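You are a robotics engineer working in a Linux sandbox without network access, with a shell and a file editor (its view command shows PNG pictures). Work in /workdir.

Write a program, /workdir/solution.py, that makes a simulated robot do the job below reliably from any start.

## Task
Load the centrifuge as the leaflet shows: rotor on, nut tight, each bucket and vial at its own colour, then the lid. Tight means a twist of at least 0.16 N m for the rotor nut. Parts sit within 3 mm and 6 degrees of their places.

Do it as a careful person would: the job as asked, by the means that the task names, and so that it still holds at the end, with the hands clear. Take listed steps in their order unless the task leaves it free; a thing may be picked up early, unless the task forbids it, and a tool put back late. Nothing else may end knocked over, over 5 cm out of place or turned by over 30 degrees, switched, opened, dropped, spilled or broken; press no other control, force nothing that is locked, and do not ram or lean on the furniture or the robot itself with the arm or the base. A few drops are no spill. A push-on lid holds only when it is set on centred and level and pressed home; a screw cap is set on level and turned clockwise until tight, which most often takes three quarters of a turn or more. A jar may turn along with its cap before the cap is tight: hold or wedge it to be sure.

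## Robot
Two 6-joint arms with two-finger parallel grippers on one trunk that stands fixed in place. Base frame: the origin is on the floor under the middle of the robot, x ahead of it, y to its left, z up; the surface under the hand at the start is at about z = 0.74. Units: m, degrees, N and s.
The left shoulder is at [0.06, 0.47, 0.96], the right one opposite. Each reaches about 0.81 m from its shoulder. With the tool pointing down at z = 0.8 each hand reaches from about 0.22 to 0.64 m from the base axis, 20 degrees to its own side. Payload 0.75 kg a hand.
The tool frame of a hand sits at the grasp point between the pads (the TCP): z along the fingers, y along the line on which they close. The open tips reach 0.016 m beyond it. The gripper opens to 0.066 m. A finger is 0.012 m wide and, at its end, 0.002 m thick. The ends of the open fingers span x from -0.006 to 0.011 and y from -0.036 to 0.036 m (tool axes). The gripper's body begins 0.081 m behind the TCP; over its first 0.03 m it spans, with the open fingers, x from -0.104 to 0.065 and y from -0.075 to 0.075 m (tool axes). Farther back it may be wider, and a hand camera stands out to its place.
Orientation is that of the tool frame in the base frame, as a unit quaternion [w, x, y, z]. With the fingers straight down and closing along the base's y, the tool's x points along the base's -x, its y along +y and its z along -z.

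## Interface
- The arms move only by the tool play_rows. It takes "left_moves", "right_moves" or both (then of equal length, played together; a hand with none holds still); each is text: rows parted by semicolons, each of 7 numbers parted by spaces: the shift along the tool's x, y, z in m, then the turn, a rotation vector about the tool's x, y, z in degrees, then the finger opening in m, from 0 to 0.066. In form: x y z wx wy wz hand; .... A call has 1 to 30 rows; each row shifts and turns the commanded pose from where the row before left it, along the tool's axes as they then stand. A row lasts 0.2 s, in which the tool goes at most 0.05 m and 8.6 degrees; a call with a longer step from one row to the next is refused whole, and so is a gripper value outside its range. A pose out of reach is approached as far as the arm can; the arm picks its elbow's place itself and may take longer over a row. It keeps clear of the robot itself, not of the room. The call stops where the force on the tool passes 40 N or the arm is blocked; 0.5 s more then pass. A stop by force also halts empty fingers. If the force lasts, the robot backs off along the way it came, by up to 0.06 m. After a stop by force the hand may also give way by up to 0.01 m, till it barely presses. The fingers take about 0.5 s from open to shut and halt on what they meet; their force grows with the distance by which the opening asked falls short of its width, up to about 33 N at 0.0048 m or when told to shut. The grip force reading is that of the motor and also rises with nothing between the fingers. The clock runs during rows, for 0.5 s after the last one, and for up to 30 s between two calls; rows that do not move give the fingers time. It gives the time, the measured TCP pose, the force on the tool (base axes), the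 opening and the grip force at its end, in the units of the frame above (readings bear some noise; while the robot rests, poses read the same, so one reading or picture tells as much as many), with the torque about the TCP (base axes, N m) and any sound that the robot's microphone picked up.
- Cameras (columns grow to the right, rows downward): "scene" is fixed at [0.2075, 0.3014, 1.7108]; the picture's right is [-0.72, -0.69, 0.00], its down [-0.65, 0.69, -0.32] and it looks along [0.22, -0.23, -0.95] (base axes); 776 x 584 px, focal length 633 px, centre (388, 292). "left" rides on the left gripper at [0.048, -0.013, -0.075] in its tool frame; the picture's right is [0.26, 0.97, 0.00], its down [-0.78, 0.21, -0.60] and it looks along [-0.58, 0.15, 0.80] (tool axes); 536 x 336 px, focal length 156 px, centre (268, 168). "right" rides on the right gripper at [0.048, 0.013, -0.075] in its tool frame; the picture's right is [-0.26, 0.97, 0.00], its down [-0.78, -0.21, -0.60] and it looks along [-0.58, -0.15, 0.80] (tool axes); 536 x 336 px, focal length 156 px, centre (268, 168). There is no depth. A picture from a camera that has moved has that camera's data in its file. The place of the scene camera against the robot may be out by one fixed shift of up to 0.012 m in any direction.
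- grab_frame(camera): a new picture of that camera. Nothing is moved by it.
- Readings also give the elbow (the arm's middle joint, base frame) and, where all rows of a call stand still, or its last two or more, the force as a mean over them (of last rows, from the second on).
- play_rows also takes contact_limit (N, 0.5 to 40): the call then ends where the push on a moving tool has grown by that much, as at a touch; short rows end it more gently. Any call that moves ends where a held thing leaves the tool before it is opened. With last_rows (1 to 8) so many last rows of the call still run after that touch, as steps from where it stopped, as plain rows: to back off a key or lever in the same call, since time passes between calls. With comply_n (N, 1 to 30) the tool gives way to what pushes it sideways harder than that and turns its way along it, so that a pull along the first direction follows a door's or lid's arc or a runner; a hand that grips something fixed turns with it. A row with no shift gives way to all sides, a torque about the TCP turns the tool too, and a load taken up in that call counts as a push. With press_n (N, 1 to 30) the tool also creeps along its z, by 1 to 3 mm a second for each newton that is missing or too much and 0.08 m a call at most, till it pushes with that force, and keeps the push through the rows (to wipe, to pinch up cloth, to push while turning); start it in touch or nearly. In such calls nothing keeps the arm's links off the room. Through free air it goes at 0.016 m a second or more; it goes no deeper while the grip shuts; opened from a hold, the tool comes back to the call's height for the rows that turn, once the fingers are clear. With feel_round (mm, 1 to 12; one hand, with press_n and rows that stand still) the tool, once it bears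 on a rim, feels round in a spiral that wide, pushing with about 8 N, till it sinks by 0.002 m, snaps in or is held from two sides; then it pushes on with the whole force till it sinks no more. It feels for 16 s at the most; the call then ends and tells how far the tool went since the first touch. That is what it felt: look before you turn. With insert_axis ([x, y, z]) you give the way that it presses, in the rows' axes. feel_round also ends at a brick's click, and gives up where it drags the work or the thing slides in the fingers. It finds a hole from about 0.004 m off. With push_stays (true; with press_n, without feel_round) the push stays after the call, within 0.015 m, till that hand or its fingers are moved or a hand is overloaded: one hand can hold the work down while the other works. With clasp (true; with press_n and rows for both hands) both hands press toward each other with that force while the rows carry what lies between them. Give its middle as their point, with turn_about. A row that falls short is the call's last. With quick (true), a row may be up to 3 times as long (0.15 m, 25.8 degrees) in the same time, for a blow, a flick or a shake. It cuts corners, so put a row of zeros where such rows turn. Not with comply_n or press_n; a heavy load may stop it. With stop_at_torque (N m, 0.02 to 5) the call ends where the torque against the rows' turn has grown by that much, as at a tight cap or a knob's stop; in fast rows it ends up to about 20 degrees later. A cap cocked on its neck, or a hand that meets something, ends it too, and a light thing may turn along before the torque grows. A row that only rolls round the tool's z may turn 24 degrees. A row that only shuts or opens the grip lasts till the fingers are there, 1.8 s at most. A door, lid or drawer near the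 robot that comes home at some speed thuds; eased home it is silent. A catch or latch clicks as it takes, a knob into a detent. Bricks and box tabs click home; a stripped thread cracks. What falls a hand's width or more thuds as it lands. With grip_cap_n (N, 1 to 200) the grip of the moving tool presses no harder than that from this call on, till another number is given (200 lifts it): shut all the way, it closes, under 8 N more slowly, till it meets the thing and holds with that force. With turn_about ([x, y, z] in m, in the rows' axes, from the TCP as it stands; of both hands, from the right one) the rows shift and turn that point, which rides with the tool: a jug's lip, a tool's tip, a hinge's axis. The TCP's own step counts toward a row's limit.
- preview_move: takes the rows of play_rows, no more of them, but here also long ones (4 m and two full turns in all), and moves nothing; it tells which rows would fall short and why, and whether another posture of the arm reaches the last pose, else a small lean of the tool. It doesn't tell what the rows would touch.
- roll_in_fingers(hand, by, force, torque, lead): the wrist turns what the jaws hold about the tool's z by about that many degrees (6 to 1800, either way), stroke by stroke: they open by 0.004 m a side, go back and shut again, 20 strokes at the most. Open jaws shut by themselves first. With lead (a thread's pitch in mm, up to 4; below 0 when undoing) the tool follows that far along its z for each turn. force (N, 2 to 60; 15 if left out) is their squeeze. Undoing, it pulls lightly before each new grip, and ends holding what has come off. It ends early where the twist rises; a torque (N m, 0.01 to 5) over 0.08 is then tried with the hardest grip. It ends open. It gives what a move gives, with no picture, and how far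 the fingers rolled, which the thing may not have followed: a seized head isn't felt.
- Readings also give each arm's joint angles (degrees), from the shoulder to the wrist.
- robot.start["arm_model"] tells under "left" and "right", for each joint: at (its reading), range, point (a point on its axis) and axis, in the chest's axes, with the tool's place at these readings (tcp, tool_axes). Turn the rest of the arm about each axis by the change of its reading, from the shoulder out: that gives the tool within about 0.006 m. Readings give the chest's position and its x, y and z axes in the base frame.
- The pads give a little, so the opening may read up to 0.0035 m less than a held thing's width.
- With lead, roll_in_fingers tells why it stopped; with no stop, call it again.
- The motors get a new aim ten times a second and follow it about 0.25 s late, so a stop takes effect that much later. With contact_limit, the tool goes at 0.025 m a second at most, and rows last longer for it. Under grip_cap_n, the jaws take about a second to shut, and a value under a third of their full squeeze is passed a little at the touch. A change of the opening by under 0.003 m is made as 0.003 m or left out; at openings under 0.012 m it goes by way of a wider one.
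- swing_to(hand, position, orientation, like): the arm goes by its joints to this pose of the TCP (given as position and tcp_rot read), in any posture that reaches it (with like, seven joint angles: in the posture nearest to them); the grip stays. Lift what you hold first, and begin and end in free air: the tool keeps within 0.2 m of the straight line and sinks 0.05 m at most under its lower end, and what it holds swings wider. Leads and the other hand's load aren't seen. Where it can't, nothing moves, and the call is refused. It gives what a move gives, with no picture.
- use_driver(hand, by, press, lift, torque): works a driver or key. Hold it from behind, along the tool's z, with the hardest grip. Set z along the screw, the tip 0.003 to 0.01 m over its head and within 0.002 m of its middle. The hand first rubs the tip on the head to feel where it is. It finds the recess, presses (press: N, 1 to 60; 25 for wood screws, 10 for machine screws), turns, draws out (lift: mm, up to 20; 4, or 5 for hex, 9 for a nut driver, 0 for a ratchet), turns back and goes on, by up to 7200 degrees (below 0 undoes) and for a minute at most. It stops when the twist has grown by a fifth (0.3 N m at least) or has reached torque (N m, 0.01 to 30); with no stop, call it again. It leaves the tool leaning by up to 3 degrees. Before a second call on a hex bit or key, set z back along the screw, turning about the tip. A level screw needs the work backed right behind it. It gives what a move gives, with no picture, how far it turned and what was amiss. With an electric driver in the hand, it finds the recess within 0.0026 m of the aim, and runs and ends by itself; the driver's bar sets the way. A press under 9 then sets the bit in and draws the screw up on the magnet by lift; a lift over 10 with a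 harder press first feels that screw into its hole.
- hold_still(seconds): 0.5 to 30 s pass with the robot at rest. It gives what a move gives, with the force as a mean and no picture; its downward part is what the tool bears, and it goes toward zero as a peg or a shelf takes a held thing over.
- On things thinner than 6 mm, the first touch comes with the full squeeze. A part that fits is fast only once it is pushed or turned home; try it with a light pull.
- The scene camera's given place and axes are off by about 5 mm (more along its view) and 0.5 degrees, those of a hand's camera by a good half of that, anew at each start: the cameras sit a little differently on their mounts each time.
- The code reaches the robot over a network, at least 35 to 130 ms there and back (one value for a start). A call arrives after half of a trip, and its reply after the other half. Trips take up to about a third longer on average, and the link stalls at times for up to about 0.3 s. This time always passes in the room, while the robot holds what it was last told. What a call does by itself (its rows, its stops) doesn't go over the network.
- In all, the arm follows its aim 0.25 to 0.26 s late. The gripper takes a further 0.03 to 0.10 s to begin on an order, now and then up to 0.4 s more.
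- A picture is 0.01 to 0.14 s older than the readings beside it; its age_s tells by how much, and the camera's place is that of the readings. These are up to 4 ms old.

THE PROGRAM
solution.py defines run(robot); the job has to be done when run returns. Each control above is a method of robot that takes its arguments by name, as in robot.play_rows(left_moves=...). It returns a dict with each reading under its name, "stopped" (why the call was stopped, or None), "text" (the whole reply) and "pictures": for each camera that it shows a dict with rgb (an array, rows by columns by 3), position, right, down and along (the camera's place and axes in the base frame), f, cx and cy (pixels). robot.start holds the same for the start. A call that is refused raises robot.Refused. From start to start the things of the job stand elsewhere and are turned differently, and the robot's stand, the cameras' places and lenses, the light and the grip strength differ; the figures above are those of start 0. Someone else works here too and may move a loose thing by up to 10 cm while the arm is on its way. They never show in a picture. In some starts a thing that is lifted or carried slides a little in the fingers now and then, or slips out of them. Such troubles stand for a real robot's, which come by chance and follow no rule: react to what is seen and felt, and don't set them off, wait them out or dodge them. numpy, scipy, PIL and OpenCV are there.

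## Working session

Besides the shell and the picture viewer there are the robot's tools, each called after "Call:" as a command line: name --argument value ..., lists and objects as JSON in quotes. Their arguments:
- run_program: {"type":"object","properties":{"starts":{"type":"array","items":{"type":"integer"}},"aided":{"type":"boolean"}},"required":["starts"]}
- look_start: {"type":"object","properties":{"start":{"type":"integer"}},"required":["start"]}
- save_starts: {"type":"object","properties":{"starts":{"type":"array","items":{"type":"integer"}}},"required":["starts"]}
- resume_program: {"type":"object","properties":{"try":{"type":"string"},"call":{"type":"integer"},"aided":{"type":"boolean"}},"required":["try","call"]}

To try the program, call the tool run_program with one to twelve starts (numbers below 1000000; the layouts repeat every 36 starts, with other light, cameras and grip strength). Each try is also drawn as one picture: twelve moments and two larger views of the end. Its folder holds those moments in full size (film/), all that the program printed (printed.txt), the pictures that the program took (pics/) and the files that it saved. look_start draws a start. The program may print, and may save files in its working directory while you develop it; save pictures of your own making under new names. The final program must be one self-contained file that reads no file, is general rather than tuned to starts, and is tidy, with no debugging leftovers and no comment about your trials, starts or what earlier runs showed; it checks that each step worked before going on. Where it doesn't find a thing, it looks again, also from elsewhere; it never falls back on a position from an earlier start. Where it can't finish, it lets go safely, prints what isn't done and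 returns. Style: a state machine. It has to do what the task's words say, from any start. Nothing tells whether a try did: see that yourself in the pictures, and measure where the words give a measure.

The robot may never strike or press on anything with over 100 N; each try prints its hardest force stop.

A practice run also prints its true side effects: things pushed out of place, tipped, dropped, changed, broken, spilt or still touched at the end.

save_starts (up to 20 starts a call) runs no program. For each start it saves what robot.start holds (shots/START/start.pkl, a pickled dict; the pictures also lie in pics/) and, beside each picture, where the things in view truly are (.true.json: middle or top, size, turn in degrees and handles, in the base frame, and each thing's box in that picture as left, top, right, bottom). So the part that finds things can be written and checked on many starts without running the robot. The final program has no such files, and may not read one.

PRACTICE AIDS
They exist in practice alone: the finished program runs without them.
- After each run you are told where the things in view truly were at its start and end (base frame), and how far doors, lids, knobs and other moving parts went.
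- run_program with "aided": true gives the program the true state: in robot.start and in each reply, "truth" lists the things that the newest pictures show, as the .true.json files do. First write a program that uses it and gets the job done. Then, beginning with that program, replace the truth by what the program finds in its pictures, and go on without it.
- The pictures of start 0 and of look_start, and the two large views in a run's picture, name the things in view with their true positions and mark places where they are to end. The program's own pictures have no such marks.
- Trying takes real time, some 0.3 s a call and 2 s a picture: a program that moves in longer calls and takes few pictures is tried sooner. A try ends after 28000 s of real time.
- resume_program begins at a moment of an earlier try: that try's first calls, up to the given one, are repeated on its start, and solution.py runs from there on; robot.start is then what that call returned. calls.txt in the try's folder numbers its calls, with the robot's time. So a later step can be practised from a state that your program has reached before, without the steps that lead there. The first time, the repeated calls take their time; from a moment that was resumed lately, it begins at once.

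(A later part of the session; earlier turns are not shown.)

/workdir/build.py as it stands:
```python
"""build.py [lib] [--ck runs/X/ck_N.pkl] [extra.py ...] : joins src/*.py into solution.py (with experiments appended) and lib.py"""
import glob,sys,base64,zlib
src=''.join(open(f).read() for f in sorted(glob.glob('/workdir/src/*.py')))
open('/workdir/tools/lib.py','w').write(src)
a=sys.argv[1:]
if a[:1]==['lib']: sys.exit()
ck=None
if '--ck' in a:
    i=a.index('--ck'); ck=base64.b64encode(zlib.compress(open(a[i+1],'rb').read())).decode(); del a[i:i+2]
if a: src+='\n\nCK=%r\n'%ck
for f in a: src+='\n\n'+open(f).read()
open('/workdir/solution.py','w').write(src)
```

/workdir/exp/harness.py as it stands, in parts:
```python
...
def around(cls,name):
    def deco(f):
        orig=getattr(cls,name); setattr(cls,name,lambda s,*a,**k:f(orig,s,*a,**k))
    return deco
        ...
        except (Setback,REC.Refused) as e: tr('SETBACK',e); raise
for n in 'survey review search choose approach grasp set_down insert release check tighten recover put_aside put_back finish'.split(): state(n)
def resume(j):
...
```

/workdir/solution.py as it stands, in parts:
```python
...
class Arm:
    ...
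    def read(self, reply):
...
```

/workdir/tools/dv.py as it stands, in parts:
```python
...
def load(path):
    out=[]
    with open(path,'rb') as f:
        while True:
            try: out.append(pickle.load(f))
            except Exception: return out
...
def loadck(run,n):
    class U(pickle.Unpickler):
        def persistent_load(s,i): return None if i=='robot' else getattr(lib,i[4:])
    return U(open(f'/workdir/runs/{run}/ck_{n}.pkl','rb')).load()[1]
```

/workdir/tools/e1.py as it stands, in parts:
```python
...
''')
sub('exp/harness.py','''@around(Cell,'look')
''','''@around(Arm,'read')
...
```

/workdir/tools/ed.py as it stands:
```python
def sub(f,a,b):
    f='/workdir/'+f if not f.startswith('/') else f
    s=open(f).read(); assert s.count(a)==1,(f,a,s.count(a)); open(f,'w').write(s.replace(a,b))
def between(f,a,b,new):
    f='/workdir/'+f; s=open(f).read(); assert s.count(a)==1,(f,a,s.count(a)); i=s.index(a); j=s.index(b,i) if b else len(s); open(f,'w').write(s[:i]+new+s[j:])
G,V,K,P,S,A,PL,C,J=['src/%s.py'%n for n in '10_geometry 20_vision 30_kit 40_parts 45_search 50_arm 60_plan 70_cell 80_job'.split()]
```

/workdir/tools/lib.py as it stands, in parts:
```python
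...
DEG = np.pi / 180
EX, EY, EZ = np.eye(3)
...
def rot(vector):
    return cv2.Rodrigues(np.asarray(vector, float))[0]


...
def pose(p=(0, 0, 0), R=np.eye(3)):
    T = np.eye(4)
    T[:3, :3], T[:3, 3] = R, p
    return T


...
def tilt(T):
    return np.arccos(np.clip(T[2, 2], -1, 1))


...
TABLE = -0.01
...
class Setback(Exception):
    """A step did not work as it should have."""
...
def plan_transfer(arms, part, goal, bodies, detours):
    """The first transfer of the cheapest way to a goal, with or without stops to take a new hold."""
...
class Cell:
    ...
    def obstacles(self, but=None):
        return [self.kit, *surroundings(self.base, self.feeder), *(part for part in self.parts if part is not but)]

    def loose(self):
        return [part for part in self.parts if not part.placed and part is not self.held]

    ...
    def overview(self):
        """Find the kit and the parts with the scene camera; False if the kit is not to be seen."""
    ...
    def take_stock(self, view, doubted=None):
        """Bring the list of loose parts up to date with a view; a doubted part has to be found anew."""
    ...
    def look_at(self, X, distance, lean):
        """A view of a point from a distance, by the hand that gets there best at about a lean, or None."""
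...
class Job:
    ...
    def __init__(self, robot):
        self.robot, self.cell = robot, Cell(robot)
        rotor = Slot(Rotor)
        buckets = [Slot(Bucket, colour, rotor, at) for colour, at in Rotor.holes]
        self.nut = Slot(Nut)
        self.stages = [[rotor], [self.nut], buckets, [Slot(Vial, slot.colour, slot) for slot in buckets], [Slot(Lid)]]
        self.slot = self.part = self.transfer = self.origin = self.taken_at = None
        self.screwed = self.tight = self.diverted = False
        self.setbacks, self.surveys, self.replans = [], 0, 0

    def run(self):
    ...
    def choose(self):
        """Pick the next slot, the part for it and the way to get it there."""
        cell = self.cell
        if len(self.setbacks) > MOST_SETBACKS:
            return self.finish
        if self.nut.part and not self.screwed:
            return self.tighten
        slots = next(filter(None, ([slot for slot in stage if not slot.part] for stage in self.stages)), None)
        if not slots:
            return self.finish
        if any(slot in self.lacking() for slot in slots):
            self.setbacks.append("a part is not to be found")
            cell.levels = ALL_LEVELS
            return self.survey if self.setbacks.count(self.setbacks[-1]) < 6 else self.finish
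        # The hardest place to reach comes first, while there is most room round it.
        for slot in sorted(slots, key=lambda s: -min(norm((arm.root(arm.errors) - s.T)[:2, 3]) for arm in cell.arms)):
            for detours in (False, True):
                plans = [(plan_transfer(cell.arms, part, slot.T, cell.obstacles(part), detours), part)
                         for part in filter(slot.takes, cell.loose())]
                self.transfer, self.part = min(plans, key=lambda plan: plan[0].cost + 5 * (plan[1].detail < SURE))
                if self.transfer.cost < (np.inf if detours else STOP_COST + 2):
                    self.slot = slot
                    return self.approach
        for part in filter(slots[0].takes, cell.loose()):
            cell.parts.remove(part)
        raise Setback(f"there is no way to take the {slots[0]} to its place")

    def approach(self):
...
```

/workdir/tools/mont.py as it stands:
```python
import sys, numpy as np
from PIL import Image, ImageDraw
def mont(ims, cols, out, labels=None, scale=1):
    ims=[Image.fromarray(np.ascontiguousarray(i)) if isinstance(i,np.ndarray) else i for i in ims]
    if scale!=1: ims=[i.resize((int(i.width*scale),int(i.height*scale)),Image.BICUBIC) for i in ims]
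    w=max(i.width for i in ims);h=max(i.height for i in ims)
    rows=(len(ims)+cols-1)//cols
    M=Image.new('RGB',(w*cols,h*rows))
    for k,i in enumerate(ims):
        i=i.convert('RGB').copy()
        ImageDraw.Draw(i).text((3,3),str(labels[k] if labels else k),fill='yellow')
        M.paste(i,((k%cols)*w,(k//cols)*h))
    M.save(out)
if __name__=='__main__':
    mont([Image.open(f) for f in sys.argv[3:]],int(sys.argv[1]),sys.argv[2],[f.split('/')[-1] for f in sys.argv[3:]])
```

```bash
cd /workdir && python build.py lib && sed -n 1,158p src/60_plan.py; ls runs/048_start775 | head -30
```

```text
# ---------------------------------------------------------------- planning

LEANS = np.arange(-90, 91, 7.5) * DEG
FROM_BELOW = np.array([-150, -135, -120, 120, 135, 150]) * DEG
HEADINGS = np.arange(36) * 10 * DEG
# The tool's orientations on a part, in that part's frame, for every heading: one on its head at each
# lean from its axis, some on its head from below, two across its body and two from end to end.
HOLDS = np.array([[rz(h) @ R for h in HEADINGS] for R in [
    *(ry(np.pi - lean) for lean in [*LEANS, *FROM_BELOW, *LEANS[[0, -1]]]), rot(EX * np.pi / 2), rot(-EX * np.pi / 2)]])
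ON_HEAD = slice(len(LEANS))
# The heading that each hold has once the part is turned by each of the headings.
TURNED = (np.arange(36)[:, None] + np.arange(36)) % 36
STOP_COST = 5.0

Transfer = namedtuple("Transfer", "cost arm hold opening target height final")


class Obstacle(Body):
    def __init__(self, T, *solids):
        super().__init__(T)
        self.solids = solids


def surroundings(base, feeder):
    """The table, what stands behind and beside the board, and the robot's own trunk."""
    return [Obstacle(pose(), Box((-.3, .9), (-1, 1), (-.1, TABLE)), Box((.27, .9), (-1, 1), (-.1, .4)),
                     feeder or Box((-.02, .6), (-.7, -.32), (-.1, FEEDER_TOP))),
            Obstacle(base, Box((-1, .17), (-1, 1), (0, .858)))]


def room(X, bodies):
    """Distance of points from the nearest of the bodies."""
    out = np.ones(X.shape[:-1])
    for body in bodies:
        near = norm(X - body.middle) < body.radius + .06 if isinstance(body, Part) else out > 0
        out[near] = np.minimum(out[near], body.distance(X[near]))
    return out


def gripper_room(tools, opening, bodies):
    """For tool poses: how far each point of the gripper is from the bodies, and the gap that it should keep."""
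    points, margins = gripper_points(opening)
    X = points @ np.swapaxes(tools[:, :3, :3], 1, 2) + tools[:, None, :3, 3]
    # The bowl's thin rim could pass between the points on the gripper's body, so to them the bowl is solid.
    return np.minimum(room(X, bodies), np.where(points[:, 2] < -.065, BOWL.distance(X), 1)), margins


def strain(arm, T, rise=0.0):
    """How awkward tool poses are for an arm: infinite where it cannot take them or rise from them.

    Poses like those in which the arm has had a setback count as more awkward.
    """
    q, stretch = arm.postures(T)
    raised = T.copy()
    raised[..., 2, 3] += rise
    q_raised, stretch_raised = arm.postures(raised)
    cost = (np.maximum(stretch - .55, 0) / .025) ** 2 + (np.maximum(25 * DEG - q[..., 4], 0) / (12 * DEG)) ** 2
    cost += (np.maximum(stretch - .588, 0) / .005) ** 2 + (np.maximum(.3 - stretch, 0) / .04) ** 2
    cost += (q[..., 3] / 1.2) ** 2 + (q[..., 5] / 2) ** 2
    cost += (np.maximum(q_raised[..., 4] - 112 * DEG, 0) / (5 * DEG)) ** 2
    for place in arm.shunned:
        alike = np.einsum("...ij,ij", T[..., :3, :3], place[:3, :3]) > 1 + 2 * np.cos(20 * DEG)
        cost += 3 * (alike & (norm(T[..., :3, 3] - place[:3, 3]) < .06))
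    within = ((q > JOINT_RANGE[:, 0]) & (q < JOINT_RANGE[:, 1])).all(-1)
    return np.where(within & (stretch < .596) & (stretch_raised < .601), cost, np.inf)


def holds_on(part):
    heights = [part.grip_height] * len(LEANS) + [part.solids[-1].bottom + .003] * len(FROM_BELOW)
    heights += [.35 * part.height] * 2 + [.5 * part.height] * 2
    T = np.tile(np.eye(4), (*HOLDS.shape[:2], 1, 1))
    T[..., :3, :3], T[..., :3, 3] = HOLDS, np.outer(heights, EZ)[:, None] - HOLDS @ PAD
    T[-2:] = T[-2:] @ pose(EZ * -.0015)
    return T


def width_in(part, hold):
    body, head = part.solids[-2:]
    across = 2 * np.where(hold[..., 2, :] @ np.r_[PAD, 1] < head.bottom, body.radius, head.radius)
    return np.where(abs(hold[..., 2, 1]) > .7, part.height, across)


def hold_costs(arms, part, T, bodies, plays=(.007, .003), rise=.035):
    """For a part at T, the cost of every hold with every arm, and the opening that goes with it."""
    holds = holds_on(part)
    tools = T @ holds
    strains = np.array([strain(arm, tools, rise) for arm in arms])
    widths = np.maximum(width_in(part, holds), part.width * (tilt(T) < 33 * DEG))
    usable = np.isfinite(strains).any(0) & (abs(tools[..., 2, 1]) < .4) & (tools[..., 2, 2] < .05) & (widths < WIDEST)
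    costs, openings = np.full(usable.shape, np.inf), np.zeros(usable.shape)
    if part.radius > part.width:
        bodies = [*bodies, Obstacle(T, part.solids[0])]
    for width, play in itertools.product(np.unique(widths), plays):
        todo, opening = usable & (widths == width) & (costs > 1.5), min(width + 2 * play, WIDEST)
        space, margins = gripper_room(tools[todo], opening, bodies)
        spare = (space - margins).min(1)
        cost = 3 * np.maximum(1 - spare / .004, 0) ** 2 + 15 * (spare < 0) + 2 - (opening - width) / plays[0]
        graze = (.3 * margins - space).max(1)
        cost += np.where(graze > .0012, np.inf, 25 * (graze > 0))
        openings[todo] = np.where(cost < costs[todo], opening, openings[todo])
        costs[todo] = np.minimum(cost, costs[todo])
    costs[len(LEANS):] += 3
    slant = np.arccos(np.clip(-tools[..., 2, 2], -1, 1))
    return strains + costs + (slant / (45 * DEG)) ** 2 + (tools[..., 2, 1] / .12) ** 2, openings


def resting_places(part, bodies):
    """Free poses in which a part can be put down on the way, upright or else lying."""
    front = min(-.125, -.093 - part.radius)
    places = [(front, y, 0) for y in (-.09, -.045, 0, .045, .09)] + [(.055, y, 0) for y in (-.165, .165)]
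    if part.radius < .02:
        places += [(-.068, y, HOUSING.high[2]) for y in (-.078, .078)]
        places += [(*(rack.low + rack.high)[:2] / 2, rack.high[2]) for rack in (BUCKET_RACK, VIAL_RACK)]
    poses = [pose(place) for place in places if BOARD.distance(np.multiply(place, (1, 1, 0)) + [-.007, 0, -.001]) < 0]
    if part.lying:
        poses += [shifted(T, (*(place - outer(T, EZ * part.height / 2)[:2]), 0))
                  for place in ((-.125, 0), (.02, .16), (.04, -.16)) for T in list(rests(part, 0, part.tilts[-1]))[::2]]
    others = [body for body in bodies if isinstance(body, Part)]
    points = np.vstack([part.points, part.points * (1, 1, .5)])
    poses = [T for T in poses if room(outer(T, points), others).min() > .015
             and min(solid.distance(outer(T, points) + EZ * .006).min() for solid in Kit.solids) > .002]
    return poses + [part.T] * (part.flat and not part.placed)


def plan_transfer(arms, part, goal, bodies, detours):
    """The first transfer of the cheapest way to a goal, with or without stops to take a new hold."""
    taking, openings = hold_costs(arms, part, part.T, bodies)
    # The camera has to see past the part to the hole, and not at a grazing angle.
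    sight = np.full((len(HOLDS), 1), np.inf)
    sight[ON_HEAD, 0] = np.minimum(((LEANS / DEG - 8) / 22) ** 2, ((LEANS / DEG + 60) / 15) ** 2 + 3)
    wrong_way = np.where(part.keyed & (np.arange(36) % 18 > 0), np.inf, 0)[:, None]
    ends = []
    for k, height in enumerate(part.let_go):
        rise = part.entry + .008 - height
        leaving = hold_costs(arms, part, shifted(goal, EZ * max(height, 0)), bodies, (.003,), rise)[0]
        ends.append((leaving + sight + 1.5 * k)[..., TURNED] + wrong_way)
    ends = np.array(ends)
    options = list(ends + (0 if part.flat or part.kind == "lid" else np.inf))
    targets = [(goal, height, True) for height in part.let_go]
    places = resting_places(part, bodies) if detours else []
    if places:
        stops = np.array([hold_costs(arms, part, T, bodies)[0][..., TURNED] + T[2, 3] / .06 for T in places])
        onward = ends.min((0, 3)) + np.array([0 if tilt(T) < 33 * DEG else np.inf for T in places])[:, None, None, None]
        for _ in range(3):
            to_go = STOP_COST + (stops + onward[:, :, :, None]).min((1, 2, 4))
            through = stops + to_go[:, None, None, :, None]
            onward = np.minimum(onward, through.min((0, 3)))
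        options += list(through)
        targets += [(T, 0.0, False) for T in places]
    costs = np.array(options) + taking[:, :, None]
    best = option, arm, lean, turn, side = np.unravel_index(np.argmin(costs), costs.shape)
    target, height, final = targets[option]
    return Transfer(costs[best], arms[arm], holds_on(part)[lean, side], openings[lean, side],
                    target @ pose(R=rz(HEADINGS[turn])), height, final)


calls.txt
ck_14.pkl
ck_24.pkl
ck_38.pkl
ck_58.pkl
ck_71.pkl
ck_85.pkl
film
film.png
log.pkl
pics
printed.txt
solution.py
trace.txt
views.pkl
```

```bash
cd /workdir/tools && cat > rp775.py <<'EOF'
from dv import *
from PIL import Image
def pic(name,run='044_start775'):
    d=json.load(open(f'/workdir/runs/{run}/pics/{name}.json')); d['rgb']=np.array(Image.open(f'/workdir/runs/{run}/pics/{name}.png').convert('RGB')); return d
def pp(p): return '%s%s t%.0f d%.0f'%(p,(p.middle*1000).round(),tilt(p.T)/DEG,p.detail)
j=loadck('048_start775',38); cell=j.cell
print([pp(p) for p in cell.parts])
def plan():
    for nut in [p for p in cell.parts if isinstance(p,Nut)]:
        t=time.time(); r=[plan_transfer(cell.arms,nut,j.nut.T,cell.obstacles(nut),d).cost for d in (False,True)]
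        print('   ',pp(nut),r,'%.1f s'%(time.time()-t),flush=True)
plan()
for n in ['055_scene','066_scene','079_scene']:
    class R:
        def grab_frame(s,camera): return {'pictures':{'scene':pic(n)}}
    cell.robot=R(); cell.parts=[p for p in cell.parts if not isinstance(p,Nut)]
    print(n,cell.overview()); plan()
EOF
timeout 300 python rp775.py
```

```text
['blue bucket[ -47. -295.   23.] t0 d655', 'blue bucket[-134. -165.   23.] t0 d716', 'red bucket[ -29. -161.   23.] t0 d632', 'red bucket[-159. -275.   23.] t0 d709', 'blue vial[-98. 233.  30.] t0 d679', 'rotor[ 35.   0. 105.] t0 d981', 'blue vial[-29. 217.  30.] t0 d711', 'rotor nut[-69. 297.   7.] t1 d628', 'red vial[-14. 144.   9.] t87 d455', 'red vial[-49. 109.   9.] t88 d374', 'lid[102. 203.  26.] t0 d514']
    rotor nut[-69. 297.   7.] t1 d628 [np.float64(inf), np.float64(5.468520530686267)] 7.3 s
055_scene True
    rotor nut[-67. 298.  -2.] t2 d537 [np.float64(inf), np.float64(inf)] 7.3 s
066_scene True
    rotor nut[-67. 298.  -2.] t2 d538 [np.float64(inf), np.float64(inf)] 7.1 s
079_scene True
    rotor nut[-70. 297.   8.] t3 d476 [np.float64(inf), np.float64(5.435130559638564)] 6.8 s
```

```bash
cd /workdir && grep -n "^BOARD\|^LOW_LEVELS\|^ALL_LEVELS\|^TABLE" src/*.py; grep -n "^def plausible" -A22 src/4*.py | cut -d- -f3-; grep -n "^def push_clear" -A14 src/4*.py | cut -d- -f3-; grep -n "^def reconsider" -A28 src/4*.py | cut -d- -f3-; grep -n "^def rests" -A22 src/4*.py | cut -d- -f3-
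```

```text
src/30_kit.py:5:BOARD_ABOVE_FLOOR = 0.75
src/30_kit.py:6:TABLE = -0.01
src/30_kit.py:7:BOARD = Box((-.16, .16), (-.3, .3), (TABLE, 0))
src/45_search.py:7:LOW_LEVELS = (0, TABLE)
src/45_search.py:8:ALL_LEVELS = (*LOW_LEVELS, *(box.high[2] for box in BLOCKS))
src/45_search.py:47:def plausible(part, kit):
    """Whether the part could truly rest where it is put."""
    if in_rack(part):
        return True
    X = outer(part.T, np.vstack([part.points * k for k in (1, (1, 1, .35), (.6, .6, .35), (.3, .3, .35))]))
    if SEARCHED.distance(part.middle) > 0 or min(solid.distance(X).min() for solid in kit.solids[1:]) < -.006:
        return False
    beyond_board = max(abs(part.middle[:2]) - BOARD.high[:2])
    level = X[:, 2].min() if part.lying else part.T[2, 3]
    if level > .012:
        borne = any(abs(level - box.high[2]) < .004 and box.distance(part.middle * [1, 1, .01]) < 0 for box in BLOCKS)
        return borne and all(norm(part.middle[:2] - holes).min() > .026 for _, _, holes in RACK_HOLES.values())
    if level > TABLE / 2:
        return beyond_board < .004 + .2 * part.radius
    return beyond_board > -.007 * (not part.flat)


def push_clear(part):
    """Shift a part that seems to reach into the side of the housing or of a rack, till it only touches."""
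    X = outer(part.T, part.points)
    for box in () if in_rack(part) else BLOCKS:
        within = X[box.distance(X + EZ * .004) < 0]
        if len(within):
src/45_search.py:64:def push_clear(part):
    """Shift a part that seems to reach into the side of the housing or of a rack, till it only touches."""
    X = outer(part.T, part.points)
    for box in () if in_rack(part) else BLOCKS:
        within = X[box.distance(X + EZ * .004) < 0]
        if len(within):
            shifts = [*(np.eye(3) * (box.high - within.min(0)))[:2], *(np.eye(3) * (box.low - within.max(0)))[:2]]
            shift = min(shifts, key=norm)
            part.T = shifted(part.T, shift * (norm(shift) < .006))


def find_feeder(view):
    """The box that the label feeder fills, from the orange band of its label, or None."""
    steps = np.moveaxis(np.mgrid[-.05:.3:.002, -.55:-.31:.002], 0, 2)
    pixels = np.float32(view.project(np.dstack([steps, np.full(steps.shape[:2], FEEDER_TOP)])))
src/45_search.py:229:def reconsider(part, kit):
    """Settle how a part rests from all the views of it, as one alone can be ambiguous."""
    middle, seen_as, views = part.middle, part.T, []
    for view in map(copy, part.views):
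        view.blockers = [body for body in view.blockers
                         if not isinstance(body, Part) or norm(body.middle - middle) > .016]
        views.append(view)
    best = (0, seen_as)
    for level, angle in itertools.product(LOW_LEVELS, part.tilts):
        for T in rests(part, level, angle):
            part.T = shifted(T, (middle - outer(T, EZ * part.height / 2)) * [1, 1, 0])
            if plausible(part, kit):
                fit = align(views[-1], loose=part, loose_cov=part.freedom(.003, 10 * DEG), witnesses=views[:-1])
                score = fit.hits[1] - .6 * (fit.samples[1] - fit.hits[1])
                best = max(best, (score * plausible(part, kit), part.T), key=lambda pair: pair[0])
    part.T = best[1]
    fit = align(views[-1], loose=part, loose_cov=part.freedom(.0015, 2 * DEG))
    if fit.hits[1] < .55 * fit.samples[1]:
        part.T, part.views = seen_as, part.views[-1:]
src/45_search.py:34:def rests(part, level, angle):
    """The poses, turned all ways, in which a part rests on a level at one of its tilts."""
    count = 16 if 0 < angle < np.pi else 12 if part.keyed else 1
    for k in range(count):
        R = rz(k * (2 if angle else 1) * np.pi / count) @ ry(angle)
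        yield pose(EZ * (level - (part.points @ R[2]).min()), R)


def in_rack(part):
    holes = RACK_HOLES[part.kind][2] if part.kind in RACK_HOLES else ()
    return not part.lying and abs(part.T[2, 3]) < .005 and any(norm(part.T[:2, 3] - at) < .008 for at in holes)


def plausible(part, kit):
    """Whether the part could truly rest where it is put."""
    if in_rack(part):
        return True
    X = outer(part.T, np.vstack([part.points * k for k in (1, (1, 1, .35), (.6, .6, .35), (.3, .3, .35))]))
    if SEARCHED.distance(part.middle) > 0 or min(solid.distance(X).min() for solid in kit.solids[1:]) < -.006:
        return False
    beyond_board = max(abs(part.middle[:2]) - BOARD.high[:2])
    level = X[:, 2].min() if part.lying else part.T[2, 3]
    if level > .012:
```

```bash
cd /workdir/tools && cat > /tmp/e.py <<'EOF'
from ed import *
sub(J,'''        for part in filter(slots[0].takes, cell.loose()):
            cell.parts.remove(part)
        raise Setback(f"there is no way to take the {slots[0]} to its place")
''','''        self.doubted = list(filter(slots[0].takes, cell.loose()))
        self.replans += 1
        if self.replans < 3:
            return self.inspect
        self.replans = 0
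        for part in self.doubted:
            cell.parts.remove(part)
        raise Setback(f"there is no way to take the {slots[0]} to its place")

    def inspect(self):
        """Look closely at parts that there is no way to take, as they may lie otherwise than it seemed from afar."""
        lean = (20, -7)[self.replans % 2] * DEG
        for part in self.doubted:
            view = self.cell.look_at(part.middle, .17, lean) or self.cell.look_at(part.middle, .22, lean)
            if view:
                self.cell.take_stock(view, part if len(part.tilts) > 1 else None)
        return self.choose
''')
sub(J,'''        self.setbacks, self.surveys, self.replans = [], 0, 0
''','''        self.setbacks, self.doubted, self.surveys, self.replans = [], [], 0, 0
''')
sub('exp/harness.py',"survey review search choose approach","survey review search choose inspect approach")
EOF
PYTHONPATH=. python /tmp/e.py && cd .. && cat > exp/insp.py <<'EOF'
STEP=[0]
@around(Job,'choose')
def _(o,j):
    STEP[0]+=1; cell=j.cell
    if STEP[0]==1:
        cell.parts=[p for p in cell.parts if not isinstance(p,Nut)]; return j.survey
    if STEP[0]==2:
        for p in cell.parts:
            if isinstance(p,Nut): builtins.print('seen',pp(p)); p.T=pose((-.067,.298,TABLE),rot(EX*2*DEG))
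    builtins.print('choose',[pp(p) for p in cell.parts if isinstance(p,Nut)],j.setbacks)
    if j.nut.part: j.setbacks.append('x'); return None
    r=o(j); builtins.print('->',r.__name__ if r.__name__!='<lambda>' else [n for n in('inspect','approach','survey') if getattr(j,n)==r]); return r
EOF
python build.py --ck runs/048_start775/ck_38.pkl exp/harness.py exp/insp.py
```

```text
(no output)
```

Call:
resume_program --try "048_start775" --call 38

```text
start 775: the program ran to its end; ended at 178 s after 57 calls; force stops 0; side effects: none; picture: runs/049_start775/film.png
truly, at the start (base frame, m): white centrifuge middle [0.452, -0.092, 0.814], turned -86.0 degrees; rotor middle [0.531, -0.287, 0.762], turned -51.0 degrees; red bucket middle [0.41, -0.255, 0.773], turned 94.0 degrees; red vial middle [0.405, 0.05, 0.759], turned 138.0 degrees; red bucket middle [0.289, -0.378, 0.773], turned -79.0 degrees; red vial middle [0.373, 0.012, 0.758], turned -84.0 degrees; blue bucket middle [0.401, -0.391, 0.773], turned 154.0 degrees; blue vial middle [0.318, 0.133, 0.78], turned -81.0 degrees; blue bucket middle [0.306, -0.268, 0.773], turned 129.0 degrees; blue vial middle [0.386, 0.122, 0.78], turned -78.0 degrees; centrifuge lid middle [0.517, 0.116, 0.778], turned -175.0 degrees; rotor nut middle [0.34, 0.199, 0.758], turned -131.0 degrees; sample label middle [0.486, -0.485, 0.815], turned -90.0 degrees; green kit board middle [0.43, -0.093, 0.758], turned -86.0 degrees; label feeder middle [0.521, -0.485, 0.777], turned -90.0 degrees; green lead middle [0.539, 0.295, 0.743]
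truly, at the end (base frame, m): white centrifuge middle [0.452, -0.092, 0.814], turned -86.0 degrees; rotor middle [0.465, -0.091, 0.854], turned -86.0 degrees; red bucket middle [0.41, -0.255, 0.773], turned 94.0 degrees; red vial middle [0.405, 0.05, 0.759], turned 138.0 degrees; red bucket middle [0.289, -0.378, 0.773], turned -79.0 degrees; red vial middle [0.373, 0.012, 0.758], turned -84.0 degrees; blue bucket middle [0.401, -0.391, 0.773], turned 154.0 degrees; blue vial middle [0.318, 0.133, 0.78], turned -81.0 degrees; blue bucket middle [0.306, -0.268, 0.773], turned 129.0 degrees; blue vial middle [0.386, 0.122, 0.78], turned -78.0 degrees; centrifuge lid middle [0.517, 0.116, 0.778], turned -175.0 degrees; rotor nut middle [0.465, -0.091, 0.88], turned -91.0 degrees; green kit board middle [0.43, -0.093, 0.758], turned -86.0 degrees; centrifuge leaflet middle [0.784, -0.016, 0.873], turned -82.0 degrees; black lead middle [0.539, 0.505, 0.743]; purple lead middle [0.54, 0.4, 0.743]
truly, parts that move: brown mailer left inner wall turns from 90 (shut) to 0 (open) degrees: 0 at the start, 0 to 0 on the way, 0 at the end; brown mailer left wall top turns from 90 (shut) to 0 (open) degrees: 0 at the start, 0 to 0 on the way, 0 at the end; brown mailer left front ear turns from 90 (shut) to 0 (open) degrees: -0 at the start, -0 to -0 on the way, -0 at the end; brown mailer front wall turns from 90 (shut) to 0 (open) degrees: 0 at the start, 0 to 0 on the way, 0 at the end; brown mailer left outer wall turns from 90 (shut) to 0 (open) degrees: 0 at the start, 0 to 0 on the way, 0 at the end
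seen rotor nut[-70. 297.   8.] t3 d461
choose ['rotor nut[-67. 298.  -2.] t2 d461'] []
-> ['inspect']
choose ['rotor nut[-69. 298.   8.] t1 d971'] []
-> ['approach']
choose ['rotor nut[-125.   91.    8.] t0 d1047'] []
-> ['approach']
choose ['rotor nut[ 36.   0. 131.] t0 d1072'] []
Not done, as x. Not in place: blue bucket, blue bucket, red bucket, red bucket, blue vial, blue vial, red vial, red vial, lid.
Not done: the rotor nut was not felt to be tight.
```

```bash
cd /workdir && python build.py && python -c "
import ast;s=open('solution.py').read();ast.parse(s);print(len(s.splitlines()),max(map(len,s.splitlines())))" && grep -nE "open\(|pickle|imwrite|CK=|harness|TODO|debug" solution.py; rm -rf src_backup_050; cp -r src src_backup_050; cp solution.py solution_050.py; cd runs/044_start771/pics; python /workdir/tools/mont.py 3 /workdir/view/b.png 345_right.png 348_left.png 350_left.png 359_left.png 362_right.png 365_right.png 523_left.png 525_left.png 528_left.png 530_left.png 541_right.png 544_left.png; sed -n '300,314p;474,490p' ../calls.txt | awk '{printf "%s:%s%s ",$1,$2,substr($4,1,1)}'
```

```text
2060 120
300:560.8g 301:562.0p 302:563.8p 303:564.0g 304:571.0p 305:576.5p 306:576.6g 307:581.7p 308:581.8g 309:583.2p 310:585.4p 311:590.8p 312:591.7s 313:592.6s 314:592.7g 474:840.8g 475:842.5p 476:842.6g 477:843.7p 478:845.0p 479:845.1g 480:847.3p 481:847.4g 482:849.7p 483:850.8p 484:852.0p 485:854.4p 486:857.8p 487:859.7s 488:861.6s 489:861.7g 490:869.5p 
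```

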